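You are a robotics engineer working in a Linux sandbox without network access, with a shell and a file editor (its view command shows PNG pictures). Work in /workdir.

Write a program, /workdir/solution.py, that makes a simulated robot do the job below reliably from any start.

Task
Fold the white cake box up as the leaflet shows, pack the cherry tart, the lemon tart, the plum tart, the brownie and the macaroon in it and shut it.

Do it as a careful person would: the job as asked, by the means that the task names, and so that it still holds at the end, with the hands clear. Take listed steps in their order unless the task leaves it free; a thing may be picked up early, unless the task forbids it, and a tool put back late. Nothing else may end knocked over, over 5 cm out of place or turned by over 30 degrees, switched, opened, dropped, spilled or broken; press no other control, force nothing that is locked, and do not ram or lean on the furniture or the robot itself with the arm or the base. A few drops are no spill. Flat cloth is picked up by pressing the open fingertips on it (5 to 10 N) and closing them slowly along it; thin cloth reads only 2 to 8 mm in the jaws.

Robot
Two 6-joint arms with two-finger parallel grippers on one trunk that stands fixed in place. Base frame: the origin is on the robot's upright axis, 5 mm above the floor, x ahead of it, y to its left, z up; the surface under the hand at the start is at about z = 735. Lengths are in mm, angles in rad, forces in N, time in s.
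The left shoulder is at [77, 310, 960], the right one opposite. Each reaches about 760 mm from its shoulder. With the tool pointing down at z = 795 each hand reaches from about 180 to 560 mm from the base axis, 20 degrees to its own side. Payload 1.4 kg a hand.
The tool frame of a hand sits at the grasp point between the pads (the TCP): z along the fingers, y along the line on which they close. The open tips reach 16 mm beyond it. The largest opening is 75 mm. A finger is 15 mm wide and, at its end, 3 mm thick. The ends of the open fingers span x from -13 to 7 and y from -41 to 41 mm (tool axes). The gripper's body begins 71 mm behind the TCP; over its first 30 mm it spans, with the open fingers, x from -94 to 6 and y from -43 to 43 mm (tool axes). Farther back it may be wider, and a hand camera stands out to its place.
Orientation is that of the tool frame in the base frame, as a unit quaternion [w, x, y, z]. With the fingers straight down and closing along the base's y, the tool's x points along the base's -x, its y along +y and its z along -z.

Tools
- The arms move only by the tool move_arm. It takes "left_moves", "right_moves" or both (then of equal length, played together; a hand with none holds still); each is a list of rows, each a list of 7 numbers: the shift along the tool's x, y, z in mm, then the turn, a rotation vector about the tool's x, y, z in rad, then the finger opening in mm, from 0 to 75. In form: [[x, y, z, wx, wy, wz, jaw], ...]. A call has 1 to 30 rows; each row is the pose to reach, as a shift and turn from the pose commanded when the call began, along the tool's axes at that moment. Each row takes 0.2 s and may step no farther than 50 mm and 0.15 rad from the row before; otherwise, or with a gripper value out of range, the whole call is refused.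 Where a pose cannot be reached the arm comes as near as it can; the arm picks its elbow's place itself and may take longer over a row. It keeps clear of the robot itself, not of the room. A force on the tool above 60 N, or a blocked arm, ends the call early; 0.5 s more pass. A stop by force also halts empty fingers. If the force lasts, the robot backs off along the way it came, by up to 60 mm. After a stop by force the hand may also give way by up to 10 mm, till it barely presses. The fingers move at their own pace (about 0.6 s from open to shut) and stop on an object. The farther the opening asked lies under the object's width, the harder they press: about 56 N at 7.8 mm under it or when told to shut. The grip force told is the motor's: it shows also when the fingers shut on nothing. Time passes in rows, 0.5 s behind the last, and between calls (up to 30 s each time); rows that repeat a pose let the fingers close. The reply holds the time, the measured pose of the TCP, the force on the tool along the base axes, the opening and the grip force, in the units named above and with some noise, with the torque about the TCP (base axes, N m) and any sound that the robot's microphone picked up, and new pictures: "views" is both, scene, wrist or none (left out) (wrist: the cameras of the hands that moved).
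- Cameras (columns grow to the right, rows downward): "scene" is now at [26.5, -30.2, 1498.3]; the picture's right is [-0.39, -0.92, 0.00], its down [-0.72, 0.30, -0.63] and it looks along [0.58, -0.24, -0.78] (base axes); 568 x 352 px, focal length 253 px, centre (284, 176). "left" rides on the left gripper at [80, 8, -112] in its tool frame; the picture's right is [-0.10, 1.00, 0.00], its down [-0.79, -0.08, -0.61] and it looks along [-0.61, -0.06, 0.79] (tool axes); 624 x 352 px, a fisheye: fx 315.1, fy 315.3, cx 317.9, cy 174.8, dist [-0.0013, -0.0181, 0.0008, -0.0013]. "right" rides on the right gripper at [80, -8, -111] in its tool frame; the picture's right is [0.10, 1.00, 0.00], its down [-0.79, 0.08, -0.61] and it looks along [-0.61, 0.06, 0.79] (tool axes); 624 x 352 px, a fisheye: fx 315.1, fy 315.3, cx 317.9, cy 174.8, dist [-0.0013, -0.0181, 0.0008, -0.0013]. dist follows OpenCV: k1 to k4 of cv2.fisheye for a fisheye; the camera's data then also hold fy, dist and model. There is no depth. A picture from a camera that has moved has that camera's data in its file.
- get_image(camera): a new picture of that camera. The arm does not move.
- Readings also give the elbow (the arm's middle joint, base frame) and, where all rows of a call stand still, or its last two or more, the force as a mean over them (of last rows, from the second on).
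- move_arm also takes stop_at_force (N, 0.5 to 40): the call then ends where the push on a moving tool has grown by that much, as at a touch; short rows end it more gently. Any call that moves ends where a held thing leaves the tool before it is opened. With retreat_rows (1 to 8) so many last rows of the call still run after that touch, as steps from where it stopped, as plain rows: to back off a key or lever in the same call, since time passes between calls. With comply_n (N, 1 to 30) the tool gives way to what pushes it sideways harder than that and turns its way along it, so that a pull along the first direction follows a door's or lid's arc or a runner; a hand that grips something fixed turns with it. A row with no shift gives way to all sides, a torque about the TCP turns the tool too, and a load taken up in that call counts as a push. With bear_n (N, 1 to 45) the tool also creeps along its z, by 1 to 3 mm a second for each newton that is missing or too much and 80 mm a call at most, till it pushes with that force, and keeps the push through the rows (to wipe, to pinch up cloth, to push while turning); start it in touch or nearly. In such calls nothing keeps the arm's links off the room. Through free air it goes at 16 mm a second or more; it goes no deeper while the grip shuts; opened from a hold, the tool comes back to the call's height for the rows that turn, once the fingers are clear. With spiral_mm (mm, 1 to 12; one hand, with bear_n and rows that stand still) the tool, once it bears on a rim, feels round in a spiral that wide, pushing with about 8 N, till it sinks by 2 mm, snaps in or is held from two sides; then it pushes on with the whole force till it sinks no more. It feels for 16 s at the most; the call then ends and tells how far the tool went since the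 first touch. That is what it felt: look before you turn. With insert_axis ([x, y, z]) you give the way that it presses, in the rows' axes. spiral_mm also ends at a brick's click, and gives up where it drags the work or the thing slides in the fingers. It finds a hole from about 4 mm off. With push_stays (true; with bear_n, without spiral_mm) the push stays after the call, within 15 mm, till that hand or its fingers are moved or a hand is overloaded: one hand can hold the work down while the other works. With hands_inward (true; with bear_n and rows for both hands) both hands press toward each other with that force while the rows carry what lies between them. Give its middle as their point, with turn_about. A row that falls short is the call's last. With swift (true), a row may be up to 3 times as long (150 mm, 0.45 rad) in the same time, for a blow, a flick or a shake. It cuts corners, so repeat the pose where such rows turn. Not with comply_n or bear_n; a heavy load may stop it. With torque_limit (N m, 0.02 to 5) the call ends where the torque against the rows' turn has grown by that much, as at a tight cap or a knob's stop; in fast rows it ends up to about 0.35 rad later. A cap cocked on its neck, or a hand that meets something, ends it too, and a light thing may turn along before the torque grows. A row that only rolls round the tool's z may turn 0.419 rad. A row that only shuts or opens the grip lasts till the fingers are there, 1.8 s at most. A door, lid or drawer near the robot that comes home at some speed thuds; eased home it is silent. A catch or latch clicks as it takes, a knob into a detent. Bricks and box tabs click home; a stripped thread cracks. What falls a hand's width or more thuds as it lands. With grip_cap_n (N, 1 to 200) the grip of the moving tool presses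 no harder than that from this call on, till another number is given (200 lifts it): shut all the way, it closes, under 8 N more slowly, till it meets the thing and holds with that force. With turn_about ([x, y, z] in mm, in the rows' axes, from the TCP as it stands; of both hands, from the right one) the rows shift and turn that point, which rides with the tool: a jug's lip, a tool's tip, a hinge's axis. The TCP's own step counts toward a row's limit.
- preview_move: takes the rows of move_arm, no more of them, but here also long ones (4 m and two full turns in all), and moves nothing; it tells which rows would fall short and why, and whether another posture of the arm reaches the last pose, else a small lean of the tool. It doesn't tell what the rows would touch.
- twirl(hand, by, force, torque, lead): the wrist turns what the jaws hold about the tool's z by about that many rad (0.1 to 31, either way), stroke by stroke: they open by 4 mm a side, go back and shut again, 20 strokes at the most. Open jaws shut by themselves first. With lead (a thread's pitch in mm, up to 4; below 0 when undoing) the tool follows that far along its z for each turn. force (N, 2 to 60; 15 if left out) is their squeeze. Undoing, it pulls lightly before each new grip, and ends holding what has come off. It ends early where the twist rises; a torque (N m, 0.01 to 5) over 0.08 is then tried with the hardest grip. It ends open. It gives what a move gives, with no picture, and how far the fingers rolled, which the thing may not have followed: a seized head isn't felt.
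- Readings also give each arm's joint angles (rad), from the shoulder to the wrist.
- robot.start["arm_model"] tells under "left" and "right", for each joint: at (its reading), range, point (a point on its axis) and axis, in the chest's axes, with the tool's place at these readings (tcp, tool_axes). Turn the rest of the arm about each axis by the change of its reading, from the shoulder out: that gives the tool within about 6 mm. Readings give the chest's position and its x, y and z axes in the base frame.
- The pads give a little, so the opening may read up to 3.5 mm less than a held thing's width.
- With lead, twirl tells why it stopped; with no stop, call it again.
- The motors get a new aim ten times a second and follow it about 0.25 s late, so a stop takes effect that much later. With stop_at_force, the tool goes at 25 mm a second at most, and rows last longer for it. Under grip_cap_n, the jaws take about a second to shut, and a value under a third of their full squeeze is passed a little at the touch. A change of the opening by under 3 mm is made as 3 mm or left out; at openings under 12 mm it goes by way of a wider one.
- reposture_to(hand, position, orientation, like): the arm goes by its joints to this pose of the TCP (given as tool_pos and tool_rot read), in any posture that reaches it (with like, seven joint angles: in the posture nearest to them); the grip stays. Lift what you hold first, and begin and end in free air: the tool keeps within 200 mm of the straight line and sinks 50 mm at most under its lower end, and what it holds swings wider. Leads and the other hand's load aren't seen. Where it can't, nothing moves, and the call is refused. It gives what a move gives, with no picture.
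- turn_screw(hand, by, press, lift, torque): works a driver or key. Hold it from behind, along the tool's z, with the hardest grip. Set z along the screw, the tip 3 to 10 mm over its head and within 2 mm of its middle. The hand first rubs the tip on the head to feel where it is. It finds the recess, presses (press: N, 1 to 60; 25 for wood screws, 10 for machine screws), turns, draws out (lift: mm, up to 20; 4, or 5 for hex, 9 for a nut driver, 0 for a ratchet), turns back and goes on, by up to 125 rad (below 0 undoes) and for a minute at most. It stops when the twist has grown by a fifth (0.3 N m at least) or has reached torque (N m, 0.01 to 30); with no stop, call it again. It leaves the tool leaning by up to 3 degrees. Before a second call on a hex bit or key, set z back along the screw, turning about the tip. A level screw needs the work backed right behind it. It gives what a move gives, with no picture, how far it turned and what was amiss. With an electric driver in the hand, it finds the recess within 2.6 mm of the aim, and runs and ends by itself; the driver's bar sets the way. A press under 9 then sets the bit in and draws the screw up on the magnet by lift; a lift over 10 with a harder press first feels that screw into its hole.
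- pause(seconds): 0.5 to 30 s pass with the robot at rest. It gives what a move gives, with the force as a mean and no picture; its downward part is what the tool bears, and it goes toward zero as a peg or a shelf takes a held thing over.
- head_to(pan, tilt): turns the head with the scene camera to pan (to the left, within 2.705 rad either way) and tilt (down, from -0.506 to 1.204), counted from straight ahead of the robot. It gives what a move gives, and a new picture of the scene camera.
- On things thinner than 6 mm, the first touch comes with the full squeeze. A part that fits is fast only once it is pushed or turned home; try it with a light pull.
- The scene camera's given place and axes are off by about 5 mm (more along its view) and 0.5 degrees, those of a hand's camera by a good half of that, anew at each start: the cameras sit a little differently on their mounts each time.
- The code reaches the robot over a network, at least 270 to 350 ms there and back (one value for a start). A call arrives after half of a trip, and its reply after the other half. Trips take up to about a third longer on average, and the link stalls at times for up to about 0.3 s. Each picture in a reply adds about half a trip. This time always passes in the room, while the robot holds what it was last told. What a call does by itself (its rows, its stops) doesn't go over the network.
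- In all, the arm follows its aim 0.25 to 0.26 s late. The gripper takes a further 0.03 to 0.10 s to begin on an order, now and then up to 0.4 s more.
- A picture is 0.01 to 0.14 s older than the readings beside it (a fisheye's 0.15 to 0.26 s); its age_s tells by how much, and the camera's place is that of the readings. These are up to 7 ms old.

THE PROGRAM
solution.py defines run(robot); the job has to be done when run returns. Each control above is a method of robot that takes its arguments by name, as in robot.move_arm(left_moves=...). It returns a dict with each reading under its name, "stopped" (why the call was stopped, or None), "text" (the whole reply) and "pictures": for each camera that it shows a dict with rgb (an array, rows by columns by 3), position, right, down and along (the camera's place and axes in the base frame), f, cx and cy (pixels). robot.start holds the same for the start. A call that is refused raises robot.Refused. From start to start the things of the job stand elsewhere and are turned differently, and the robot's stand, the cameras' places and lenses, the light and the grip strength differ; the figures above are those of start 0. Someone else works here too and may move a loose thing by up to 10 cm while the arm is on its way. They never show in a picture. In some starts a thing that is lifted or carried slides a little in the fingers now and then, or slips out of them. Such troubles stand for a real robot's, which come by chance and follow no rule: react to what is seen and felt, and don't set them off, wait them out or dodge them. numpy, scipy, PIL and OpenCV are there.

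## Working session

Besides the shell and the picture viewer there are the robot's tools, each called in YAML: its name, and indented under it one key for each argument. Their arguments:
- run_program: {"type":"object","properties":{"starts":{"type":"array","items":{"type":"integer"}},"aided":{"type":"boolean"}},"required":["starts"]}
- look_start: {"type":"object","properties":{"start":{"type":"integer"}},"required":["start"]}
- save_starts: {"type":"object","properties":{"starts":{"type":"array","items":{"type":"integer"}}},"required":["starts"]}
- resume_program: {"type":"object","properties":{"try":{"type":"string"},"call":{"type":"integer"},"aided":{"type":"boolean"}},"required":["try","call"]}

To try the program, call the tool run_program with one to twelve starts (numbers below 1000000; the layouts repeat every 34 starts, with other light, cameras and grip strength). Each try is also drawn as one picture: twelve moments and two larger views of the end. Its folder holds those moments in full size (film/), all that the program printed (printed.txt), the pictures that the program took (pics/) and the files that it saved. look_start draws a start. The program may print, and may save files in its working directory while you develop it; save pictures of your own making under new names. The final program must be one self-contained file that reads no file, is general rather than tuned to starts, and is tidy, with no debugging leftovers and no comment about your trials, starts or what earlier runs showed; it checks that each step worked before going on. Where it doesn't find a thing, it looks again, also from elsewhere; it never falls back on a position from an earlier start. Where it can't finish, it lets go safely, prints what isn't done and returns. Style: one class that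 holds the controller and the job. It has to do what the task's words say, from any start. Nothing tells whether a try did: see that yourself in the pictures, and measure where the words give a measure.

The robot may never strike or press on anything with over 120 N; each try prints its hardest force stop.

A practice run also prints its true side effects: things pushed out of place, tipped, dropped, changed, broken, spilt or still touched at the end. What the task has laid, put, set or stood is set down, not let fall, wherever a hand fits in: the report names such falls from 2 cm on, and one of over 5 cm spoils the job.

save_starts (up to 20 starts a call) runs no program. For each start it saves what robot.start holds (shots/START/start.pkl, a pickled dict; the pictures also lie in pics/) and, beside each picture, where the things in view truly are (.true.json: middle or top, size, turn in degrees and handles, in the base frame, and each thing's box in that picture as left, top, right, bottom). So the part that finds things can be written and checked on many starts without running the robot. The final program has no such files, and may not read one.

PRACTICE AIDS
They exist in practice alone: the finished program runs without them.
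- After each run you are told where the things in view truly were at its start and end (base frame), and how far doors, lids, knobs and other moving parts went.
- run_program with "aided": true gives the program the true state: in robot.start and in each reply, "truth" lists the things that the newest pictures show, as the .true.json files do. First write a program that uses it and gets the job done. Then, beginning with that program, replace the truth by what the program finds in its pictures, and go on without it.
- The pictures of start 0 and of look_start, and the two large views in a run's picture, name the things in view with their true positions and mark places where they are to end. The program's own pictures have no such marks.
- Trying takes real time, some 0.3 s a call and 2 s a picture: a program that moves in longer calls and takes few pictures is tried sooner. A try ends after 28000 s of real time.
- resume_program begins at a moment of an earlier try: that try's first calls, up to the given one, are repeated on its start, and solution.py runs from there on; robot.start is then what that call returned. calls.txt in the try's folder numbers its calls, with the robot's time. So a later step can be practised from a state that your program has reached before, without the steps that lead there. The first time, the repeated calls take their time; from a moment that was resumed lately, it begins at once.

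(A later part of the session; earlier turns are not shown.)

run_program:
  starts: [100,101,102,103,104,105,106,107,108,109,110,111]
  aided: true

```text
start 100: the program ran to its end; ended at 1185 s after 321 calls; force stops 0; side effects: none; picture: runs/148_start100/film.png
truly, at the start (base frame, mm): white cake box middle [437.0, -156.0, 745.0], turned -154.0 degrees; cherry tart middle [516.0, 118.0, 767.0], turned 8.0 degrees; white cake box inside top [438.0, -157.0, 747.0], turned -154.0 degrees; lemon tart middle [436.0, 108.0, 767.0], turned 45.0 degrees; plum tart middle [357.0, 97.0, 767.0], turned 82.0 degrees; brownie middle [471.0, 187.0, 768.0], turned 16.0 degrees; macaroon middle [381.0, 176.0, 768.0], turned 8.0 degrees; white cake box right front ear middle [284.0, -110.0, 745.0], turned to 0.0 degrees (shut 90.0, open 0.0); white cake box right side middle [332.0, -208.0, 745.0], turned to 0.0 degrees (shut 90.0, open 0.0); cooling board middle [431.0, 144.0, 750.0], turned 98.0 degrees; white cake box front wall middle [389.0, -59.0, 745.0], turned to -0.0 degrees (shut 90.0, open 0.0); white cake box wall top middle [379.0, -38.0, 745.0], turned to -0.0 degrees (shut 90.0, open 0.0); white cake box inner wall middle [368.0, -17.0, 745.0], turned to 0.0 degrees (shut 90.0, open 0.0); white cake box right back ear middle [380.0, -303.0, 745.0], turned to 0.0 degrees (shut 90.0, open 0.0); white cake box left front ear middle [493.0, -6.0, 745.0], turned to 0.0 degrees (shut 90.0, open 0.0); white cake box back wall middle [485.0, -252.0, 745.0], turned to -0.0 degrees (shut 90.0, open 0.0)
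truly, at the end (base frame, mm): white cake box middle [412.0, -76.0, 745.0], turned -175.0 degrees; white cake box inside top [412.0, -78.0, 747.0], turned -175.0 degrees; white cake box right back ear middle [346.0, -165.0, 766.0], turned to 89.3 degrees (shut 90.0, open 0.0); white cake box back wall middle [419.0, -163.0, 766.0], turned to 87.7 degrees (shut 90.0, open 0.0)
truly, parts that move: white cake box right front ear turns from 90 (shut) to 0 (open) degrees: 0 at the start, -14.1 to 152.2 on the way, 89.5 at the end; white cake box right side turns from 90 (shut) to 0 (open) degrees: 0 at the start, 0 to 142.8 on the way, 89.5 at the end; white cake box front wall turns from 90 (shut) to 0 (open) degrees: -0 at the start, -0.1 to 91 on the way, 89.3 at the end; white cake box wall top turns from 90 (shut) to 0 (open) degrees: -0 at the start, -0 to 117 on the way, 90.5 at the end; white cake box inner wall turns from 90 (shut) to 0 (open) degrees: 0 at the start, -0.9 to 109.6 on the way, 88.6 at the end; white cake box right back ear turns from 90 (shut) to 0 (open) degrees: 0 at the start, -14.4 to 172 on the way, 89.3 at the end; white cake box left front ear turns from 90 (shut) to 0 (open) degrees: 0 at the start, -19.5 to 143.9 on the way, 89.5 at the end; white cake box back wall turns from 90 (shut) to 0 (open) degrees: -0 at the start, -0.1 to 90.8 on the way, 87.7 at the end
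The box is folded, packed and shut.

start 101: the program ran to its end; ended at 1086 s after 267 calls; force stops 0; side effects: none; picture: runs/148_start101/film.png
truly, at the start (base frame, mm): white cake box middle [479.0, -208.0, 740.0], turned 158.0 degrees; cherry tart middle [729.0, 100.0, 761.0], turned 14.0 degrees; white cake box inside top [479.0, -209.0, 742.0], turned 158.0 degrees; lemon tart middle [651.0, 82.0, 761.0], turned 51.0 degrees; plum tart middle [573.0, 64.0, 761.0], turned 88.0 degrees; brownie middle [677.0, 164.0, 763.0], turned 22.0 degrees; macaroon middle [589.0, 144.0, 763.0], turned 14.0 degrees; white cake box right side middle [371.0, -163.0, 740.0], turned to 0.0 degrees (shut 90.0, open 0.0); white cake box right back ear middle [331.0, -262.0, 740.0], turned to 0.0 degrees (shut 90.0, open 0.0); white cake box right front ear middle [413.0, -63.0, 740.0], turned to 0.0 degrees (shut 90.0, open 0.0); white cake box back wall middle [438.0, -307.0, 740.0], turned to -0.0 degrees (shut 90.0, open 0.0); white cake box front wall middle [520.0, -109.0, 740.0], turned to -0.0 degrees (shut 90.0, open 0.0); white cake box wall top middle [529.0, -87.0, 740.0], turned to -0.0 degrees (shut 90.0, open 0.0); white cake box right lid wing middle [299.0, -363.0, 740.0], turned to 0.0 degrees (shut 90.0, open 0.0); white cake box inner wall middle [538.0, -65.0, 740.0], turned to 0.0 degrees (shut 90.0, open 0.0); white cake box lid middle [399.0, -401.0, 740.0], turned to 0.0 degrees (shut 90.0, open 0.0)
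truly, at the end (base frame, mm): white cake box middle [422.0, -83.0, 740.0], turned 175.0 degrees; cherry tart middle [698.0, 101.0, 761.0], turned 13.0 degrees; white cake box inside top [422.0, -85.0, 742.0], turned 175.0 degrees; lemon tart middle [620.0, 83.0, 761.0], turned 50.0 degrees; plum tart middle [542.0, 66.0, 761.0], turned 87.0 degrees; brownie middle [647.0, 166.0, 763.0], turned 21.0 degrees; macaroon middle [559.0, 146.0, 763.0], turned 13.0 degrees; white cake box lid flap middle [399.0, -345.0, 857.0], turned to 64.4 degrees (shut 90.0, open 0.0); white cake box right lid wing middle [314.0, -262.0, 816.0], turned to 92.2 degrees (shut 90.0, open 0.0); white cake box lid middle [405.0, -276.0, 801.0], turned to -1.0 degrees (shut 90.0, open 0.0); white cake box left lid wing middle [497.0, -279.0, 816.0], turned to 90.0 degrees (shut 90.0, open 0.0); white cake box right back ear middle [342.0, -160.0, 761.0], turned to 88.2 degrees (shut 90.0, open 0.0); white cake box back wall middle [413.0, -187.0, 751.0], turned to 30.2 degrees (shut 90.0, open 0.0)
truly, parts that move: white cake box right side turns from 90 (shut) to 0 (open) degrees: 0 at the start, 0 to 151.3 on the way, 89.4 at the end; white cake box right back ear turns from 90 (shut) to 0 (open) degrees: 0 at the start, -41.9 to 172 on the way, 88.2 at the end; white cake box right front ear turns from 90 (shut) to 0 (open) degrees: 0 at the start, -41.4 to 92.9 on the way, 89.5 at the end; white cake box back wall turns from 90 (shut) to 0 (open) degrees: -0 at the start, -0.1 to 70.2 on the way, 30.2 at the end; white cake box front wall turns from 90 (shut) to 0 (open) degrees: -0 at the start, -0.1 to 90.2 on the way, 89.3 at the end; white cake box wall top turns from 90 (shut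) to 0 (open) degrees: -0 at the start, -0.1 to 114.9 on the way, 90.1 at the end; white cake box right lid wing turns from 90 (shut) to 0 (open) degrees: 0 at the start, 0 to 163.8 on the way, 92.2 at the end; white cake box inner wall turns from 90 (shut) to 0 (open) degrees: 0 at the start, -1.2 to 111 on the way, 88.9 at the end
Not done: pack the cherry tart, pack the lemon tart, pack the plum tart, pack the brownie, pack the macaroon, shut the lid.

start 102: the program ran to its end; ended at 1095 s after 278 calls; force stops 0; side effects: cherry tart broken; cherry tart was let fall 3 cm into its place; picture: runs/148_start102/film.png
truly, at the start (base frame, mm): white cake box middle [455.0, -252.0, 736.0], turned 179.0 degrees; cherry tart middle [754.0, 150.0, 758.0], turned 83.0 degrees; white cake box inside top [455.0, -254.0, 738.0], turned 179.0 degrees; lemon tart middle [743.0, 71.0, 758.0], turned 120.0 degrees; plum tart middle [731.0, -8.0, 758.0], turned 157.0 degrees; brownie middle [675.0, 125.0, 759.0], turned 91.0 degrees; macaroon middle [663.0, 36.0, 759.0], turned 83.0 degrees; white cake box right front ear middle [340.0, -141.0, 736.0], turned to 0.0 degrees (shut 90.0, open 0.0); white cake box right side middle [338.0, -250.0, 736.0], turned to 0.0 degrees (shut 90.0, open 0.0); white cake box front wall middle [457.0, -145.0, 736.0], turned to -0.0 degrees (shut 90.0, open 0.0); white cake box wall top middle [458.0, -121.0, 736.0], turned to -0.0 degrees (shut 90.0, open 0.0); white cake box inner wall middle [458.0, -98.0, 736.0], turned to 0.0 degrees (shut 90.0, open 0.0); white cake box right back ear middle [336.0, -356.0, 736.0], turned to 0.0 degrees (shut 90.0, open 0.0); white cake box back wall middle [453.0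, -359.0, 736.0], turned to -0.0 degrees (shut 90.0, open 0.0); white cake box left front ear middle [574.0, -146.0, 736.0], turned to 0.0 degrees (shut 90.0, open 0.0); white cake box left side middle [572.0, -255.0, 736.0], turned to 0.0 degrees (shut 90.0, open 0.0)
truly, at the end (base frame, mm): white cake box middle [456.0, -110.0, 736.0], turned 175.0 degrees; cherry tart middle [591.0, 1.0, 758.0], turned -144.0 degrees; white cake box inside top [456.0, -112.0, 738.0], turned 175.0 degrees; lemon tart middle [708.0, 77.0, 758.0], turned 120.0 degrees; plum tart middle [697.0, -2.0, 758.0], turned 157.0 degrees; brownie middle [640.0, 131.0, 759.0], turned 91.0 degrees; macaroon middle [635.0, 48.0, 759.0], turned 81.0 degrees; white cake box lid flap middle [434.0, -379.0, 849.0], turned to 49.1 degrees (shut 90.0, open 0.0); white cake box right lid wing middle [349.0, -292.0, 810.0], turned to 89.9 degrees (shut 90.0, open 0.0); white cake box lid middle [440.0, -304.0, 795.0], turned to -0.3 degrees (shut 90.0, open 0.0); white cake box left lid wing middle [533.0, -307.0, 810.0], turned to 89.9 degrees (shut 90.0, open 0.0); white cake box right back ear middle [376.0, -188.0, 757.0], turned to 88.6 degrees (shut 90.0, open 0.0); white cake box back wall middle [448.0, -215.0, 746.0], turned to 28.4 degrees (shut 90.0, open 0.0)
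truly, parts that move: white cake box right front ear turns from 90 (shut) to 0 (open) degrees: 0 at the start, -22.3 to 147.2 on the way, 89.5 at the end; white cake box right side turns from 90 (shut) to 0 (open) degrees: 0 at the start, 0 to 145.9 on the way, 89.5 at the end; white cake box front wall turns from 90 (shut) to 0 (open) degrees: -0 at the start, -0.2 to 90.3 on the way, 89.3 at the end; white cake box wall top turns from 90 (shut) to 0 (open) degrees: -0 at the start, -0.1 to 124 on the way, 90.6 at the end; white cake box inner wall turns from 90 (shut) to 0 (open) degrees: 0 at the start, -1.2 to 110 on the way, 88.5 at the end; white cake box right back ear turns from 90 (shut) to 0 (open) degrees: 0 at the start, -22.6 to 172 on the way, 88.6 at the end; white cake box back wall turns from 90 (shut) to 0 (open) degrees: -0 at the start, -0.3 to 67.2 on the way, 28.4 at the end; white cake box left front ear turns from 90 (shut) to 0 (open) degrees: 0 at the start, -27 to 151.8 on the way, 89.5 at the end
Not done: pack the cherry tart, pack the lemon tart, pack the plum tart, pack the brownie, pack the macaroon, shut the lid.

start 103: the program ran to its end; ended at 1203 s after 335 calls; force stops 0; side effects: cherry tart broken; brownie broken; picture: runs/148_start103/film.png
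truly, at the start (base frame, mm): white cake box middle [507.0, -183.0, 744.0], turned -161.0 degrees; cherry tart middle [500.0, 230.0, 765.0], turned 52.0 degrees; white cake box inside top [508.0, -185.0, 745.0], turned -161.0 degrees; lemon tart middle [450.0, 168.0, 765.0], turned 89.0 degrees; plum tart middle [400.0, 106.0, 765.0], turned 126.0 degrees; brownie middle [420.0, 249.0, 766.0], turned 60.0 degrees; macaroon middle [363.0, 179.0, 767.0], turned 52.0 degrees; cooling board middle [421.0, 191.0, 748.0], turned 142.0 degrees; white cake box right front ear middle [361.0, -117.0, 744.0], turned to 0.0 degrees (shut 90.0, open 0.0); white cake box inner wall middle [458.0, -37.0, 744.0], turned to 0.0 degrees (shut 90.0, open 0.0); white cake box wall top middle [465.0, -59.0, 744.0], turned to -0.0 degrees (shut 90.0, open 0.0); white cake box right side middle [396.0, -220.0, 744.0], turned to 0.0 degrees (shut 90.0, open 0.0); white cake box front wall middle [473.0, -82.0, 744.0], turned to -0.0 degrees (shut 90.0, open 0.0); white cake box right back ear middle [430.0, -321.0, 744.0], turned to 0.0 degrees (shut 90.0, open 0.0); white cake box left front ear middle [583.0, -43.0, 744.0], turned to 0.0 degrees (shut 90.0, open 0.0); white cake box back wall middle [541.0, -285.0, 744.0], turned to -0.0 degrees (shut 90.0, open 0.0)
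truly, at the end (base frame, mm): white cake box middle [423.0, -80.0, 744.0], turned -177.0 degrees; white cake box inside top [423.0, -82.0, 745.0], turned -177.0 degrees; white cake box right back ear middle [355.0, -168.0, 764.0], turned to 89.5 degrees (shut 90.0, open 0.0); cooling board middle [421.0, 191.0, 748.0], turned 142.0 degrees; white cake box back wall middle [428.0, -167.0, 764.0], turned to 89.3 degrees (shut 90.0, open 0.0)
truly, parts that move: white cake box right front ear turns from 90 (shut) to 0 (open) degrees: 0 at the start, -17.1 to 147.7 on the way, 89.5 at the end; white cake box inner wall turns from 90 (shut) to 0 (open) degrees: 0 at the start, -1.1 to 109.4 on the way, 88 at the end; white cake box wall top turns from 90 (shut) to 0 (open) degrees: -0 at the start, -0 to 122.1 on the way, 91 at the end; white cake box right side turns from 90 (shut) to 0 (open) degrees: 0 at the start, 0 to 142.2 on the way, 89.5 at the end; white cake box front wall turns from 90 (shut) to 0 (open) degrees: -0 at the start, -0.1 to 91.7 on the way, 89.3 at the end; white cake box right back ear turns from 90 (shut) to 0 (open) degrees: 0 at the start, -17.1 to 172 on the way, 89.5 at the end; white cake box left front ear turns from 90 (shut) to 0 (open) degrees: 0 at the start, -18.1 to 147.9 on the way, 89.5 at the end; white cake box back wall turns from 90 (shut) to 0 (open) degrees: -0 at the start, -0.2 to 90.8 on the way, 89.3 at the end
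The box is folded, packed and shut.

start 104: the program ran to its end; ended at 1306 s after 355 calls; force stops 1, the hardest at 60 N; side effects: none; picture: runs/148_start104/film.png
truly, at the start (base frame, mm): white cake box middle [365.0, -83.0, 747.0], turned -158.0 degrees; cherry tart middle [521.0, 304.0, 768.0], turned 77.0 degrees; white cake box inside top [366.0, -84.0, 748.0], turned -158.0 degrees; lemon tart middle [503.0, 226.0, 768.0], turned 114.0 degrees; plum tart middle [484.0, 148.0, 768.0], turned 151.0 degrees; brownie middle [440.0, 286.0, 769.0], turned 85.0 degrees; macaroon middle [419.0, 199.0, 770.0], turned 77.0 degrees; white cake box right side middle [257.0, -127.0, 747.0], turned to 0.0 degrees (shut 90.0, open 0.0); white cake box right front ear middle [216.0, -26.0, 747.0], turned to 0.0 degrees (shut 90.0, open 0.0); white cake box front wall middle [325.0, 17.0, 747.0], turned to -0.0 degrees (shut 90.0, open 0.0); white cake box wall top middle [316.0, 39.0, 747.0], turned to -0.0 degrees (shut 90.0, open 0.0); white cake box inner wall middle [307.0, 60.0, 747.0], turned to 0.0 degrees (shut 90.0, open 0.0); white cake box right back ear middle [297.0, -225.0, 747.0], turned to 0.0 degrees (shut 90.0, open 0.0); white cake box back wall middle [406.0, -182.0, 747.0], turned to -0.0 degrees (shut 90.0, open 0.0); white cake box left side middle [474.0, -39.0, 747.0], turned to 0.0 degrees (shut 90.0, open 0.0); white cake box left front ear middle [433.0, 62.0, 747.0], turned to 0.0 degrees (shut 90.0, open 0.0)
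truly, at the end (base frame, mm): white cake box inside top [425.0, -78.0, 748.0], turned -176.0 degrees; cooling board middle [466.0, 234.0, 751.0], turned 167.0 degrees; white cake box back wall middle [430.0, -164.0, 768.0], turned to 87.1 degrees (shut 90.0, open 0.0)
truly, parts that move: white cake box right side turns from 90 (shut) to 0 (open) degrees: 0 at the start, 0 to 143.8 on the way, 89.5 at the end; white cake box right front ear turns from 90 (shut) to 0 (open) degrees: 0 at the start, -21.7 to 147.2 on the way, 89.5 at the end; white cake box front wall turns from 90 (shut) to 0 (open) degrees: -0 at the start, -0.1 to 90.9 on the way, 89.3 at the end; white cake box wall top turns from 90 (shut) to 0 (open) degrees: -0 at the start, -0 to 129.8 on the way, 84.9 at the end; white cake box inner wall turns from 90 (shut) to 0 (open) degrees: 0 at the start, -1.1 to 109.1 on the way, 94.2 at the end; white cake box right back ear turns from 90 (shut) to 0 (open) degrees: 0 at the start, -21.7 to 172 on the way, 89.3 at the end; white cake box back wall turns from 90 (shut) to 0 (open) degrees: -0 at the start, -0.1 to 90.9 on the way, 87.1 at the end; white cake box left side turns from 90 (shut) to 0 (open) degrees: 0 at the start, 0 to 141.9 on the way, 89.5 at the end
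The box is folded, packed and shut.

start 105: the program ran to its end; ended at 219 s after 63 calls; force stops 0; side effects: none; picture: runs/148_start105/film.png
truly, at the start (base frame, mm): white cake box middle [359.0, -301.0, 733.0], turned -158.0 degrees; cherry tart middle [356.0, 164.0, 754.0], turned 152.0 degrees; white cake box inside top [360.0, -302.0, 734.0], turned -158.0 degrees; lemon tart middle [426.0, 126.0, 754.0], turned -171.0 degrees; plum tart middle [496.0, 88.0, 754.0], turned -134.0 degrees; brownie middle [352.0, 82.0, 755.0], turned 160.0 degrees; macaroon middle [431.0, 39.0, 756.0], turned 152.0 degrees; white cake box wall top middle [310.0, -179.0, 733.0], turned to 0.0 degrees (shut 90.0, open 0.0); white cake box inner wall middle [301.0, -158.0, 733.0], turned to 0.0 degrees (shut 90.0, open 0.0); white cake box front wall middle [319.0, -202.0, 733.0], turned to -0.1 degrees (shut 90.0, open 0.0); white cake box right front ear middle [210.0, -244.0, 733.0], turned to -0.0 degrees (shut 90.0, open 0.0); white cake box right side middle [251.0, -345.0, 733.0], turned to -0.0 degrees (shut 90.0, open 0.0); white cake box left front ear middle [426.0, -156.0, 733.0], turned to -0.0 degrees (shut 90.0, open 0.0); white cake box left side middle [468.0, -257.0, 733.0], turned to -0.0 degrees (shut 90.0, open 0.0); white cake box back wall middle [400.0, -400.0, 733.0], turned to -0.0 degrees (shut 90.0, open 0.0); white cake box right back ear middle [291.0, -444.0, 733.0], turned to 0.0 degrees (shut 90.0, open 0.0)
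truly, at the end (base frame, mm): white cake box middle [263.0, -332.0, 733.0], turned -159.0 degrees; cherry tart middle [356.0, 164.0, 754.0], turned 152.0 degrees; white cake box inside top [263.0, -333.0, 734.0], turned -159.0 degrees; lemon tart middle [426.0, 126.0, 754.0], turned -171.0 degrees; plum tart middle [496.0, 88.0, 754.0], turned -134.0 degrees; brownie middle [352.0, 82.0, 755.0], turned 160.0 degrees; macaroon middle [431.0, 39.0, 756.0], turned 152.0 degrees; white cake box back wall middle [301.0, -432.0, 733.0], turned to 0.0 degrees (shut 90.0, open 0.0); white cake box right back ear middle [192.0, -473.0, 733.0], turned to 0.1 degrees (shut 90.0, open 0.0); white cake box lid middle [338.0, -527.0, 733.0], turned to -0.0 degrees (shut 90.0, open 0.0); white cake box right lid wing middle [238.0, -568.0, 733.0], turned to 0.0 degrees (shut 90.0, open 0.0); white cake box right side middle [153.0, -374.0, 733.0], turned to 0.1 degrees (shut 90.0, open 0.0); white cake box left back ear middle [406.0, -391.0, 744.0], turned to 0.1 degrees (shut 90.0, open 0.0); white cake box left lid wing middle [439.0, -491.0, 733.0], turned to 0.0 degrees (shut 90.0, open 0.0); white cake box lid flap middle [373.0, -618.0, 733.0], turned to 0.1 degrees (shut 90.0, open 0.0); white cake box left side middle [368.0, -291.0, 745.0], turned to 35.7 degrees (shut 90.0, open 0.0)
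truly, parts that move: white cake box wall top turns from 90 (shut) to 0 (open) degrees: 0 at the start, 0 to 0 on the way, -0 at the end; white cake box inner wall turns from 90 (shut) to 0 (open) degrees: 0 at the start, 0 to 0 on the way, -0 at the end; white cake box front wall turns from 90 (shut) to 0 (open) degrees: -0.1 at the start, -0.1 to 0.2 on the way, 0.1 at the end; white cake box right front ear turns from 90 (shut) to 0 (open) degrees: -0 at the start, -0 to 0.1 on the way, 0.1 at the end; white cake box right side turns from 90 (shut) to 0 (open) degrees: -0 at the start, -0 to 0.1 on the way, 0.1 at the end; white cake box left front ear turns from 90 (shut) to 0 (open) degrees: -0 at the start, -0 to -0 on the way, 0 at the end; white cake box left side turns from 90 (shut) to 0 (open) degrees: -0 at the start, -0 to 68.2 on the way, 35.7 at the end; white cake box back wall turns from 90 (shut) to 0 (open) degrees: -0 at the start, -0 to 0.1 on the way, 0 at the end
Not done: fold one side up, fold the other side up, fold the right back ear in, fold the left back ear in, fold the right front ear in, fold the left front ear in, crease the top of the front wall, fold the front wall up, roll the inner wall over and lock its tabs, fold the right wing in, fold the left wing in, fold the flap in, fold the back wall up, bring the box to where it can be shut, pack the cherry tart, pack the lemon tart, pack the plum tart, pack the brownie, pack the macaroon, shut the lid.

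start 106: the program ran to its end; ended at 1464 s after 401 calls; force stops 0; side effects: cherry tart broken; lemon tart broken; plum tart broken; picture: runs/148_start106/film.png
truly, at the start (base frame, mm): white cake box middle [488.0, -15.0, 742.0], turned 171.0 degrees; cherry tart middle [450.0, 364.0, 763.0], turned 177.0 degrees; white cake box inside top [488.0, -17.0, 743.0], turned 171.0 degrees; lemon tart middle [530.0, 359.0, 763.0], turned -146.0 degrees; plum tart middle [609.0, 355.0, 763.0], turned -109.0 degrees; brownie middle [481.0, 288.0, 764.0], turned -175.0 degrees; macaroon middle [571.0, 282.0, 765.0], turned 177.0 degrees; white cake box right side middle [372.0, 4.0, 742.0], turned to 0.0 degrees (shut 90.0, open 0.0); white cake box right back ear middle [355.0, -102.0, 742.0], turned to 0.0 degrees (shut 90.0, open 0.0); white cake box right front ear middle [390.0, 111.0, 742.0], turned to 0.0 degrees (shut 90.0, open 0.0); white cake box right lid wing middle [348.0, -207.0, 742.0], turned to 0.0 degrees (shut 90.0, open 0.0); white cake box back wall middle [471.0, -121.0, 742.0], turned to -0.0 degrees (shut 90.0, open 0.0); white cake box front wall middle [505.0, 91.0, 742.0], turned to -0.0 degrees (shut 90.0, open 0.0); white cake box wall top middle [509.0, 114.0, 742.0], turned to -0.0 degrees (shut 90.0, open 0.0); white cake box inner wall middle [513.0, 137.0, 742.0], turned to 0.0 degrees (shut 90.0, open 0.0); white cake box lid middle [454.0, -222.0, 742.0], turned to 0.0 degrees (shut 90.0, open 0.0)
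truly, at the end (base frame, mm): white cake box middle [425.0, -49.0, 742.0], turned -172.0 degrees; white cake box inside top [425.0, -51.0, 743.0], turned -172.0 degrees; cooling board middle [528.0, 322.0, 746.0], turned -93.0 degrees; white cake box right back ear middle [365.0, -142.0, 762.0], turned to 89.3 degrees (shut 90.0, open 0.0)
truly, parts that move: white cake box right side turns from 90 (shut) to 0 (open) degrees: 0 at the start, 0 to 143.8 on the way, 89.6 at the end; white cake box right back ear turns from 90 (shut) to 0 (open) degrees: 0 at the start, -21.6 to 172 on the way, 89.3 at the end; white cake box right front ear turns from 90 (shut) to 0 (open) degrees: 0 at the start, -21.7 to 147.1 on the way, 89.5 at the end; white cake box right lid wing turns from 90 (shut) to 0 (open) degrees: 0 at the start, 0 to 162.7 on the way, 89.4 at the end; white cake box back wall turns from 90 (shut) to 0 (open) degrees: -0 at the start, -0.2 to 90.8 on the way, 87.1 at the end; white cake box front wall turns from 90 (shut) to 0 (open) degrees: -0 at the start, -0.1 to 90.7 on the way, 89.3 at the end; white cake box wall top turns from 90 (shut) to 0 (open) degrees: -0 at the start, -0 to 121.1 on the way, 91.3 at the end; white cake box inner wall turns from 90 (shut) to 0 (open) degrees: 0 at the start, -1.1 to 108.4 on the way, 87.8 at the end
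The box is folded, packed and shut.

start 107: the program ran to its end; ended at 987 s after 237 calls; force stops 0; side effects: none; picture: runs/148_start107/film.png
truly, at the start (base frame, mm): white cake box middle [427.0, -176.0, 751.0], turned -161.0 degrees; cherry tart middle [368.0, 200.0, 773.0], turned 180.0 degrees; white cake box inside top [427.0, -177.0, 753.0], turned -161.0 degrees; lemon tart middle [448.0, 199.0, 773.0], turned -143.0 degrees; plum tart middle [528.0, 198.0, 773.0], turned -106.0 degrees; brownie middle [403.0, 125.0, 774.0], turned -172.0 degrees; macaroon middle [493.0, 124.0, 774.0], turned 180.0 degrees; white cake box right front ear middle [281.0, -111.0, 751.0], turned to 0.0 degrees (shut 90.0, open 0.0); white cake box front wall middle [392.0, -74.0, 751.0], turned to -0.0 degrees (shut 90.0, open 0.0); white cake box right side middle [316.0, -214.0, 751.0], turned to 0.0 degrees (shut 90.0, open 0.0); white cake box wall top middle [384.0, -52.0, 751.0], turned to -0.0 degrees (shut 90.0, open 0.0); white cake box inner wall middle [376.0, -30.0, 751.0], turned to 0.0 degrees (shut 90.0, open 0.0); white cake box right back ear middle [351.0, -315.0, 751.0], turned to 0.0 degrees (shut 90.0, open 0.0); white cake box left front ear middle [502.0, -35.0, 751.0], turned to 0.0 degrees (shut 90.0, open 0.0); white cake box back wall middle [462.0, -277.0, 751.0], turned to -0.0 degrees (shut 90.0, open 0.0); white cake box left side middle [537.0, -138.0, 751.0], turned to 0.0 degrees (shut 90.0, open 0.0)
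truly, at the end (base frame, mm): white cake box middle [395.0, -127.0, 751.0], turned -179.0 degrees; cherry tart middle [368.0, 200.0, 773.0], turned 180.0 degrees; white cake box inside top [395.0, -129.0, 753.0], turned -179.0 degrees; lemon tart middle [448.0, 199.0, 773.0], turned -143.0 degrees; plum tart middle [528.0, 198.0, 773.0], turned -106.0 degrees; brownie middle [403.0, 125.0, 774.0], turned -172.0 degrees; macaroon middle [493.0, 124.0, 774.0], turned 180.0 degrees; white cake box lid flap middle [402.0, -408.0, 842.0], turned to 50.5 degrees (shut 90.0, open 0.0); white cake box right lid wing middle [308.0, -326.0, 813.0], turned to 89.7 degrees (shut 90.0, open 0.0); white cake box lid middle [400.0, -327.0, 797.0], turned to -2.1 degrees (shut 90.0, open 0.0); white cake box left lid wing middle [491.0, -322.0, 813.0], turned to 92.6 degrees (shut 90.0, open 0.0); white cake box right back ear middle [325.0, -212.0, 771.0], turned to 88.1 degrees (shut 90.0, open 0.0); white cake box back wall middle [398.0, -232.0, 760.0], turned to 23.2 degrees (shut 90.0, open 0.0); white cake box left back ear middle [471.0, -209.0, 772.0], turned to 89.1 degrees (shut 90.0, open 0.0); white cake box right side middle [299.0, -129.0, 772.0], turned to 91.9 degrees (shut 90.0, open 0.0)
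truly, parts that move: white cake box right front ear turns from 90 (shut) to 0 (open) degrees: 0 at the start, -14.6 to 146.8 on the way, 89.5 at the end; white cake box front wall turns from 90 (shut) to 0 (open) degrees: -0 at the start, -0.1 to 92.5 on the way, 89.3 at the end; white cake box right side turns from 90 (shut) to 0 (open) degrees: 0 at the start, 0 to 141.4 on the way, 91.9 at the end; white cake box wall top turns from 90 (shut) to 0 (open) degrees: -0 at the start, -0 to 125.4 on the way, 90.2 at the end; white cake box inner wall turns from 90 (shut) to 0 (open) degrees: 0 at the start, -1.2 to 111.4 on the way, 88.8 at the end; white cake box right back ear turns from 90 (shut) to 0 (open) degrees: 0 at the start, -14.6 to 172 on the way, 88.1 at the end; white cake box left front ear turns from 90 (shut) to 0 (open) degrees: 0 at the start, -16.6 to 142.9 on the way, 89.5 at the end; white cake box back wall turns from 90 (shut) to 0 (open) degrees: -0 at the start, -1.4 to 65.1 on the way, 23.2 at the end
Not done: bring the box to where it can be shut, pack the cherry tart, pack the lemon tart, pack the plum tart, pack the brownie, pack the macaroon, shut the lid.

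start 108: the program ran to its end; ended at 307 s after 89 calls; force stops 1, the hardest at 61 N; side effects: none; picture: runs/148_start108/film.png
truly, at the start (base frame, mm): white cake box middle [469.0, -120.0, 745.0], turned -170.0 degrees; cherry tart middle [451.0, 229.0, 767.0], turned -153.0 degrees; white cake box inside top [469.0, -121.0, 747.0], turned -170.0 degrees; lemon tart middle [523.0, 265.0, 767.0], turned -116.0 degrees; plum tart middle [595.0, 300.0, 767.0], turned -79.0 degrees; brownie middle [516.0, 178.0, 768.0], turned -145.0 degrees; macaroon middle [597.0, 218.0, 768.0], turned -153.0 degrees; white cake box right front ear middle [335.0, -33.0, 745.0], turned to 0.0 degrees (shut 90.0, open 0.0); white cake box right side middle [354.0, -140.0, 745.0], turned to 0.0 degrees (shut 90.0, open 0.0); white cake box wall top middle [446.0, 9.0, 745.0], turned to -0.0 degrees (shut 90.0, open 0.0); white cake box front wall middle [450.0, -14.0, 745.0], turned to -0.0 degrees (shut 90.0, open 0.0); white cake box inner wall middle [442.0, 32.0, 745.0], turned to 0.0 degrees (shut 90.0, open 0.0); white cake box right back ear middle [373.0, -245.0, 745.0], turned to 0.0 degrees (shut 90.0, open 0.0); white cake box back wall middle [488.0, -225.0, 745.0], turned to -0.0 degrees (shut 90.0, open 0.0); white cake box left front ear middle [565.0, 8.0, 745.0], turned to 0.0 degrees (shut 90.0, open 0.0); white cake box left side middle [584.0, -99.0, 745.0], turned to 0.0 degrees (shut 90.0, open 0.0)
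truly, at the end (base frame, mm): white cake box middle [455.0, -116.0, 746.0], turned -170.0 degrees; cherry tart middle [451.0, 229.0, 767.0], turned -153.0 degrees; white cake box inside top [455.0, -118.0, 747.0], turned -170.0 degrees; lemon tart middle [523.0, 265.0, 767.0], turned -116.0 degrees; plum tart middle [595.0, 300.0, 767.0], turned -79.0 degrees; brownie middle [516.0, 178.0, 768.0], turned -145.0 degrees; macaroon middle [597.0, 218.0, 768.0], turned -153.0 degrees; white cake box right lid wing middle [385.0, -344.0, 746.0], turned to 1.1 degrees (shut 90.0, open 0.0); white cake box right back ear middle [359.0, -241.0, 750.0], turned to 1.4 degrees (shut 90.0, open 0.0); white cake box lid flap middle [508.0, -419.0, 746.0], turned to 0.0 degrees (shut 90.0, open 0.0); white cake box lid middle [491.0, -322.0, 745.0], turned to 0.0 degrees (shut 90.0, open 0.0); white cake box back wall middle [473.0, -222.0, 746.0], turned to -0.0 degrees (shut 90.0, open 0.0); white cake box right side middle [340.0, -136.0, 749.0], turned to 10.7 degrees (shut 90.0, open 0.0)
truly, parts that move: white cake box right front ear turns from 90 (shut) to 0 (open) degrees: 0 at the start, 0 to 1.5 on the way, 1.4 at the end; white cake box right side turns from 90 (shut) to 0 (open) degrees: 0 at the start, -0.1 to 60.4 on the way, 10.7 at the end; white cake box wall top turns from 90 (shut) to 0 (open) degrees: -0 at the start, -0 to -0 on the way, -0 at the end; white cake box front wall turns from 90 (shut) to 0 (open) degrees: -0 at the start, -0 to 0.9 on the way, 0.9 at the end; white cake box inner wall turns from 90 (shut) to 0 (open) degrees: 0 at the start, 0 to 0 on the way, -0 at the end; white cake box right back ear turns from 90 (shut) to 0 (open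) degrees: 0 at the start, 0 to 1.4 on the way, 1.4 at the end; white cake box back wall turns from 90 (shut) to 0 (open) degrees: -0 at the start, -0 to 0.9 on the way, -0 at the end; white cake box left front ear turns from 90 (shut) to 0 (open) degrees: 0 at the start, 0 to 0 on the way, 0 at the end
Not done: fold one side up, fold the other side up, fold the right back ear in, fold the left back ear in, fold the right front ear in, fold the left front ear in, crease the top of the front wall, fold the front wall up, roll the inner wall over and lock its tabs, fold the right wing in, fold the left wing in, fold the flap in, fold the back wall up, bring the box to where it can be shut, pack the cherry tart, pack the lemon tart, pack the plum tart, pack the brownie, pack the macaroon, shut the lid.

start 109: the program ran to its end; ended at 1446 s after 381 calls; force stops 0; side effects: lemon tart broken; picture: runs/148_start109/film.png
truly, at the start (base frame, mm): white cake box middle [479.0, -308.0, 739.0], turned 160.0 degrees; cherry tart middle [716.0, 109.0, 760.0], turned 78.0 degrees; white cake box inside top [478.0, -309.0, 740.0], turned 160.0 degrees; lemon tart middle [697.0, 31.0, 760.0], turned 115.0 degrees; plum tart middle [679.0, -47.0, 760.0], turned 152.0 degrees; brownie middle [635.0, 91.0, 761.0], turned 86.0 degrees; macaroon middle [615.0, 3.0, 762.0], turned 78.0 degrees; white cake box right front ear middle [407.0, -165.0, 739.0], turned to 0.0 degrees (shut 90.0, open 0.0); white cake box right side middle [369.0, -267.0, 739.0], turned to 0.0 degrees (shut 90.0, open 0.0); white cake box right back ear middle [332.0, -367.0, 739.0], turned to 0.0 degrees (shut 90.0, open 0.0); white cake box front wall middle [516.0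, -207.0, 739.0], turned to -0.0 degrees (shut 90.0, open 0.0); white cake box wall top middle [524.0, -185.0, 739.0], turned to -0.0 degrees (shut 90.0, open 0.0); white cake box inner wall middle [533.0, -163.0, 739.0], turned to 0.0 degrees (shut 90.0, open 0.0); white cake box back wall middle [441.0, -408.0, 739.0], turned to -0.0 degrees (shut 90.0, open 0.0); white cake box right lid wing middle [304.0, -469.0, 739.0], turned to 0.0 degrees (shut 90.0, open 0.0); white cake box left front ear middle [626.0, -247.0, 739.0], turned to 0.0 degrees (shut 90.0, open 0.0)
truly, at the end (base frame, mm): white cake box middle [436.0, -108.0, 739.0], turned -175.0 degrees; white cake box inside top [436.0, -110.0, 740.0], turned -175.0 degrees; white cake box right back ear middle [370.0, -197.0, 759.0], turned to 89.3 degrees (shut 90.0, open 0.0); white cake box back wall middle [443.0, -195.0, 759.0], turned to 87.1 degrees (shut 90.0, open 0.0); white cake box right lid wing middle [344.0, -121.0, 761.0], turned to 89.6 degrees (shut 90.0, open 0.0); white cake box right side middle [340.0, -116.0, 759.0], turned to 89.7 degrees (shut 90.0, open 0.0)
truly, parts that move: white cake box right front ear turns from 90 (shut) to 0 (open) degrees: 0 at the start, -24.4 to 147.2 on the way, 89.5 at the end; white cake box right side turns from 90 (shut) to 0 (open) degrees: 0 at the start, 0 to 144.8 on the way, 89.7 at the end; white cake box right back ear turns from 90 (shut) to 0 (open) degrees: 0 at the start, -24.4 to 172 on the way, 89.3 at the end; white cake box front wall turns from 90 (shut) to 0 (open) degrees: -0 at the start, -0.1 to 89.8 on the way, 89.3 at the end; white cake box wall top turns from 90 (shut) to 0 (open) degrees: -0 at the start, -0 to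 125.7 on the way, 94.2 at the end; white cake box inner wall turns from 90 (shut) to 0 (open) degrees: 0 at the start, -1 to 109.7 on the way, 84.9 at the end; white cake box back wall turns from 90 (shut) to 0 (open) degrees: -0 at the start, -0.1 to 90.8 on the way, 87.1 at the end; white cake box right lid wing turns from 90 (shut) to 0 (open) degrees: 0 at the start, 0 to 165.7 on the way, 89.6 at the end
The box is folded, packed and shut.

start 110: the program ran to its end; ended at 1507 s after 408 calls; force stops 0; side effects: lemon tart broken; picture: runs/148_start110/film.png
truly, at the start (base frame, mm): white cake box middle [514.0, -183.0, 751.0], turned 151.0 degrees; cherry tart middle [535.0, 235.0, 772.0], turned 88.0 degrees; white cake box inside top [514.0, -185.0, 752.0], turned 151.0 degrees; lemon tart middle [531.0, 155.0, 772.0], turned 125.0 degrees; plum tart middle [527.0, 75.0, 772.0], turned 162.0 degrees; brownie middle [459.0, 203.0, 773.0], turned 96.0 degrees; macaroon middle [454.0, 113.0, 774.0], turned 88.0 degrees; white cake box right side middle [412.0, -126.0, 751.0], turned to 0.0 degrees (shut 90.0, open 0.0); white cake box right back ear middle [361.0, -220.0, 751.0], turned to 0.0 degrees (shut 90.0, open 0.0); cooling board middle [494.0, 156.0, 755.0], turned 178.0 degrees; white cake box right front ear middle [465.0, -31.0, 751.0], turned to 0.0 degrees (shut 90.0, open 0.0); white cake box right lid wing middle [318.0, -316.0, 751.0], turned to 0.0 degrees (shut 90.0, open 0.0); white cake box back wall middle [463.0, -277.0, 751.0], turned to -0.0 degrees (shut 90.0, open 0.0); white cake box front wall middle [566.0, -89.0, 751.0], turned to -0.0 degrees (shut 90.0, open 0.0); white cake box wall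 top middle [578.0, -68.0, 751.0], turned to -0.0 degrees (shut 90.0, open 0.0); white cake box inner wall middle [589.0, -48.0, 751.0], turned to 0.0 degrees (shut 90.0, open 0.0)
truly, at the end (base frame, mm): white cake box middle [418.0, 1.0, 751.0], turned 168.0 degrees; cherry tart middle [456.0, -63.0, 763.0], turned 26.0 degrees; white cake box inside top [417.0, -1.0, 752.0], turned 168.0 degrees; lemon tart middle [475.0, 21.0, 763.0], turned 56.0 degrees; plum tart middle [361.0, -47.0, 763.0], turned 145.0 degrees; brownie middle [380.0, 46.0, 764.0], turned 29.0 degrees; macaroon middle [424.0, 0.0, 765.0], turned 102.0 degrees; cooling board middle [504.0, 196.0, 755.0], turned 168.0 degrees; white cake box lid middle [401.0, -78.0, 859.0], turned to 58.8 degrees (shut 90.0, open 0.0)
truly, parts that move: white cake box right side turns from 90 (shut) to 0 (open) degrees: 0 at the start, 0 to 143.1 on the way, 89.6 at the end; white cake box right back ear turns from 90 (shut) to 0 (open) degrees: 0 at the start, -19.6 to 172 on the way, 88.3 at the end; white cake box right front ear turns from 90 (shut) to 0 (open) degrees: 0 at the start, -19.6 to 143.2 on the way, 89.5 at the end; white cake box right lid wing turns from 90 (shut) to 0 (open) degrees: 0 at the start, 0 to 163.5 on the way, 89.7 at the end; white cake box back wall turns from 90 (shut) to 0 (open) degrees: -0 at the start, -0.6 to 90.8 on the way, 53.1 at the end; white cake box front wall turns from 90 (shut) to 0 (open) degrees: -0 at the start, -0.1 to 89.8 on the way, 89.3 at the end; white cake box wall top turns from 90 (shut) to 0 (open) degrees: -0 at the start, -0.1 to 129.5 on the way, 94.5 at the end; white cake box inner wall turns from 90 (shut) to 0 (open) degrees: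 0 at the start, -1.2 to 108.9 on the way, 84.5 at the end
Not done: shut the lid.

start 111: the program ran to its end; ended at 1328 s after 369 calls; force stops 0; side effects: lemon tart broken; brownie broken; picture: runs/148_start111/film.png
truly, at the start (base frame, mm): white cake box middle [487.0, -250.0, 750.0], turned 11.0 degrees; cherry tart middle [608.0, 114.0, 771.0], turned -7.0 degrees; white cake box inside top [487.0, -248.0, 752.0], turned 11.0 degrees; lemon tart middle [529.0, 125.0, 771.0], turned 30.0 degrees; plum tart middle [450.0, 135.0, 771.0], turned 67.0 degrees; brownie middle [582.0, 193.0, 773.0], turned 1.0 degrees; macaroon middle [493.0, 204.0, 773.0], turned -7.0 degrees; white cake box left lid wing middle [341.0, -62.0, 750.0], turned to 0.0 degrees (shut 90.0, open 0.0); white cake box left back ear middle [352.0, -168.0, 750.0], turned to 0.0 degrees (shut 90.0, open 0.0); white cake box lid middle [447.0, -44.0, 750.0], turned to 0.0 degrees (shut 90.0, open 0.0); white cake box back wall middle [467.0, -145.0, 750.0], turned to -0.0 degrees (shut 90.0, open 0.0); white cake box left side middle [372.0, -272.0, 750.0], turned to -0.0 degrees (shut 90.0, open 0.0); white cake box lid flap middle [428.0, 51.0, 750.0], turned to 0.1 degrees (shut 90.0, open 0.0); white cake box right lid wing middle [552.0, -21.0, 750.0], turned to 0.0 degrees (shut 90.0, open 0.0); white cake box right back ear middle [581.0, -123.0, 750.0], turned to 0.0 degrees (shut 90.0, open 0.0); white cake box left front ear middle [393.0, -379.0, 750.0], turned to -0.0 degrees (shut 90.0, open 0.0)
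truly, at the end (base frame, mm): white cake box middle [463.0, -88.0, 750.0], turned 168.0 degrees; white cake box inside top [462.0, -89.0, 752.0], turned 168.0 degrees; white cake box right back ear middle [374.0, -154.0, 771.0], turned to 89.3 degrees (shut 90.0, open 0.0); white cake box back wall middle [445.0, -173.0, 771.0], turned to 87.5 degrees (shut 90.0, open 0.0)
truly, parts that move: white cake box left lid wing turns from 90 (shut) to 0 (open) degrees: 0 at the start, 0 to 165.3 on the way, 90.7 at the end; white cake box left back ear turns from 90 (shut) to 0 (open) degrees: 0 at the start, -27 to 172 on the way, 95.1 at the end; white cake box lid turns from 90 (shut) to 0 (open) degrees: 0 at the start, -1.7 to 94.8 on the way, 94.8 at the end; white cake box back wall turns from 90 (shut) to 0 (open) degrees: -0 at the start, -0.1 to 90.9 on the way, 87.5 at the end; white cake box left side turns from 90 (shut) to 0 (open) degrees: -0 at the start, -0 to 147.6 on the way, 89.5 at the end; white cake box lid flap turns from 90 (shut) to 0 (open) degrees: 0.1 at the start, 0 to 111 on the way, 84.7 at the end; white cake box right lid wing turns from 90 (shut) to 0 (open) degrees: 0 at the start, 0 to 165.9 on the way, 89.7 at the end; white cake box right back ear turns from 90 (shut) to 0 (open) degrees: 0 at the start, -25.8 to 170.2 on the way, 89.3 at the end
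The box is folded, packed and shut.
```

```bash
cd /workdir; W=130 N=8 dev/sm.sh 148; python3 dev/en.py '148*' | sed 's/ est / /'
```

```text
== 148_start100: slides 3
133 !! heard: click, click squeeze_home
207 FAIL the cherry tart is not where it was ['pack:1937', 'take:1921', 'find_near:2246', 'find_near:1790']
321 END t 1184 cpu 90
The box is folded, packed and shut.
== 148_start101: slides 4
163 !! heard: click, click squeeze_home
237 FAIL the cherry tart is not where it was ['pack:1937', 'take:1921', 'find_near:2246', 'find_near:1790']
246 FAIL the cherry tart is not where it was ['pack:1937', 'take:1921', 'find_near:2246', 'find_near:1790']
255 FAIL the cherry tart is not where it was ['pack:1937', 'take:1921', 'find_near:2246', 'find_near:1790']
265 FAIL the cherry tart is not where it was ['pack:1937', 'take:1921', 'find_near:2246', 'find_near:1790']
267 END t 1086 cpu 92
Not done: pack the cherry tart, pack the lemon tart, pack the plum tart, pack the brownie, pack the 
== 148_start102: slides 5
153 !! heard: click, click squeeze_home
248 FAIL the cherry tart slipped out of the jaws ['pack:1941']
260 FAIL the cherry tart is not where it was ['pack:1937', 'take:1921', 'find_near:2246', 'find_near:1790']
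268 FAIL the cherry tart is not where it was ['pack:1937', 'take:1921', 'find_near:2246', 'find_near:1790']
276 FAIL the cherry tart is not where it was ['pack:1937', 'take:1921', 'find_near:2246', 'find_near:1790']
278 END t 1094 cpu 86
Not done: pack the cherry tart, pack the lemon tart, pack the plum tart, pack the brownie, pack the 
== 148_start103: slides 3
134 !! heard: click, click squeeze_home
335 END t 1202 cpu 102
The box is folded, packed and shut.
== 148_start104: slides 3
122 !! stopped in row 15 (left hand): the force on the tool passed its limit at 60 level_inner_wall
122 FAIL a move ended early (stopped in row 15 (left hand): the force on the tool passed its limit at 60 N (the reading ['double_w
144 !! heard: click, click squeeze_home
323 FAIL the box does not look as it should ['shut:2082', 'bring_down:2058', 'hover:1064', 'see:2211', 'see:898']
328 FAIL the box does not look as it should ['shut:2082', 'bring_down:2058', 'hover:1064', 'see:2211', 'see:898']
333 FAIL the box does not look as it should ['shut:2082', 'bring_down:2058', 'hover:1064', 'see:2211', 'see:898']
355 END t 1305 cpu 131
The box is folded, packed and shut.
== 148_start105: slides 0
 53 FAIL a flap springs back too far ['<lambda>:2100', 'fold_flap:1215']
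 56 FAIL a fingertip has no room to draw a thing nearer ['make_room:2225', 'make_room:1683', 'drag:2229', 'drag:1641', 'draw:1609'
 59 FAIL a fingertip has no room to draw a thing nearer ['make_room:2225', 'make_room:1683', 'drag:2229', 'drag:1641', 'draw:1609'
 62 FAIL a fingertip has no room to draw a thing nearer ['make_room:2225', 'make_room:1683', 'drag:2229', 'drag:1641', 'draw:1609'
 63 END t 218 cpu 18
Not done: fold one side up, fold the other side up, fold the right back ear in, fold the left back e
== 148_start106: slides 6
141 !! heard: click, click squeeze_home
186 !! stopped in row 30 (right hand): the arm was blocked (hand on something outs bend
186 FAIL a move ended early (stopped in row 30 (right hand): the arm was blocked (hand on something outside); the comma ['fold_fla
363 FAIL the flap did not bend far enough ['shut:2082', 'bring_down:2066', 'tuck:2027']
377 FAIL the box does not look as it should ['shut:2082', 'bring_down:2065', 'see:2211', 'see:898']
401 END t 1463 cpu 132
The box is folded, packed and shut.
== 148_start107: slides 2
133 !! left hand out of reach, approached as far as the arm can: row 5 (row 5: the arm would meet the other arm; short by 8.0 mm a
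133 FAIL a move ended early (out of reach) ['double_wall:1447', 'squeeze_home:1407', 'move:480']
135 !! left hand out of reach, approached as far as the arm can: row 14 (row 14: joint 4 at its end (1 is at the shoulder); short 
155 !! heard: click, click squeeze_home
220 FAIL the box does not look as it should ['make_room:2225', 'make_room:1685', 'slide:2227', 'slide:1590', 'see:2211', 'see:898'
227 FAIL the box is not seen as it should be ['look_again:2130']
232 FAIL the box is not seen as it should be ['look_again:2130']
237 FAIL the box is not seen as it should be ['look_again:2130']
Not done: bring the box to where it can be shut, pack the cherry tart, pack the lemon tart, pack the
== 148_start108: slides 4
 10 FAIL the arms do not reach ['make_room:2225', 'make_room:1688']
 15 FAIL the arms do not reach ['make_room:2225', 'make_room:1688']
 20 FAIL the arms do not reach ['make_room:2225', 'make_room:1688']
 85 !! stopped in row 11 (right hand): the force on the tool passed its limit at 6 prise
 85 FAIL a move ended early (stopped in row 11 (right hand): the force on the tool passed its limit at 61 N (the readin ['<lambda>
 89 END t 307 cpu 16
Not done: fold one side up, fold the other side up, fold the right back ear in, fold the left back e
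== 148_start109: slides 7
133 FAIL the left arm cannot reach a pose ['double_wall:1446', 'roll_down:1370', 'move:455', 'aims:434']
154 !! heard: click, click squeeze_home
231 FAIL the cherry tart is not where it was ['pack:1937', 'take:1921', 'find_near:2246', 'find_near:1790']
286 FAIL the lemon tart is not where it was ['pack:1951', 'find_near:2246', 'find_near:1790']
381 END t 1446 cpu 171
The box is folded, packed and shut.
== 148_start110: slides 4
144 !! heard: click, click squeeze_home
352 FAIL the lid did not go right down ['shut:2082', 'bring_down:2067', 'press_lid:2052']
375 FAIL the flap did not go in behind the front wall ['shut:2082', 'bring_down:2066', 'tuck:2033']
381 FAIL the lid does not stay down ['shut:2088']
408 FAIL the lid does not stay down ['shut:2088']
408 END t 1506 cpu 165
Not done: shut the lid.
== 148_start111: slides 8
157 !! heard: click, click squeeze_home
263 FAIL the lemon tart is not where it was ['pack:1937', 'take:1921', 'find_near:2246', 'find_near:1790']
369 END t 1328 cpu 112
The box is folded, packed and shut.
148_start100 back=88 lid=95 flap=85 wingR=90 wingL=91? front=89 z 38.0  c[-47 34] l[-49 -34] p[48 35] b[ 46 -32] m[-6 3]
148_start103 back=89 lid=93 flap=87 wingR=90 wingL=92? front=89 z 37.0  c[-51 32] l[-54 -33] p[49 31] b[ 46 -32] m[-2 -1]
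148_start104 back=87 lid=95 flap=84 wingR=87 wingL=90? front=89 z 38.0  c[-51 34] l[-52 -27] p[47 34] b[ 48 -35] m[0 4]
148_start106 back=87 lid=95 flap=84 wingR=89 wingL=91? front=89 z 37.0  c[-51 44] l[39 46] p[-57 -26] b[ 53 -42] m[-5 9]
148_start109 back=87 lid=95 flap=84 wingR=90 wingL=91? front=89 z 37.0  c[-42 25] l[-47 -33] p[49 -7] b[ 7 32] m[ -1 -29]
148_start110 back=53 lid=59 flap=-10 wingR=90 wingL=96 front=89 z 108.0  c[-50 55] l[-52 -31] p[46 59] b[ 47 -36] m[-6 0]
148_start111 back=88 lid=95 flap=85 wingR=90 wingL=91? front=89 z 38.0  c[-49 28] l[-49 -32] p[46 29] b[ 48 -33] m[-5 -5]
```

```bash
cd /workdir/dev; cat > gs.py <<'E'
import sys; sys.path.insert(0,'/workdir/dev')
from ov import *
for run in sys.argv[1:]:
    L=load(run.replace('_','_start')); out={}
    for nm,r,e in L:
        if e and e.get('args',{}).get('grip_cap_n')==2.5 and e['pre']['left']>2:
            h='left' if 'left_moves' in e['args'] else 'right'; o=e['args'][h+'_moves'][-1][6]
            if o<47: out.setdefault(e['pre']['left'],[]).append(f"{o:.0f}>{r[h+'_gripper_width']:.0f}:{r[h+'_grasp_force']:.0f}"+'*'*bool(r['stopped']))
    print(run,' | '.join('__mbplc'[k]+' '+' '.join(v) for k,v in out.items()))
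E
python3 gs.py 148_103 148_106 148_110 148_111
```

```text
148_103 c 46>46:0 43>41:3* 40>41:1* 37>36:2* 34>36:2 31>36:2 | l 46>45:0 43>43:0 40>38:6 37>38:1 34>38:1 | p 46>47:0 43>41:2* 40>41:0 37>36:3* 34>36:3 31>36:3 | b 46>46:0 43>43:0 40>39:1 37>37:0 34>34:0* 31>30:2* 28>30:2 25>30:2
148_106 c 46>45:0 43>43:0 40>37:2* 37>37:0* 34>34:0* 31>29:3* 28>29:2 25>29:2 | l 46>45:0 43>43:1 40>40:2* 37>36:2* 34>36:2 31>31:5 28>31:5 | p 46>46:0 43>42:1* 40>40:1 37>35:2* 34>35:2 31>35:2 | b 46>45:0 43>44:0 40>40:0 37>38:2 34>33:5* 31>33:6 28>33:6
148_110 c 46>45:0 43>41:1 40>38:3* 37>40:2 34>40:2 | l 46>46:0 43>42:1* 40>41:2 37>37:0* 34>34:1 31>34:1 | p 46>45:1 43>44:0 40>38:2* 37>38:3 34>38:2 | b 46>45:0 43>42:0 40>39:1 37>38:2* 34>38:2
148_111 c 46>47:0 43>44:0* 40>40:12* 37>40:2 | l 46>45:2 43>43:1* 40>40:0* 37>37:1* 34>34:4* 31>34:5 28>34:5 | p 46>46:0 43>43:0 40>40:2 37>40:2 34>40:3 | b 46>45:0 43>42:0 40>38:1 37>37:1* 34>34:1 31>24:13* 28>28:1 25>24:5* 22>24:4 19>24:5
```

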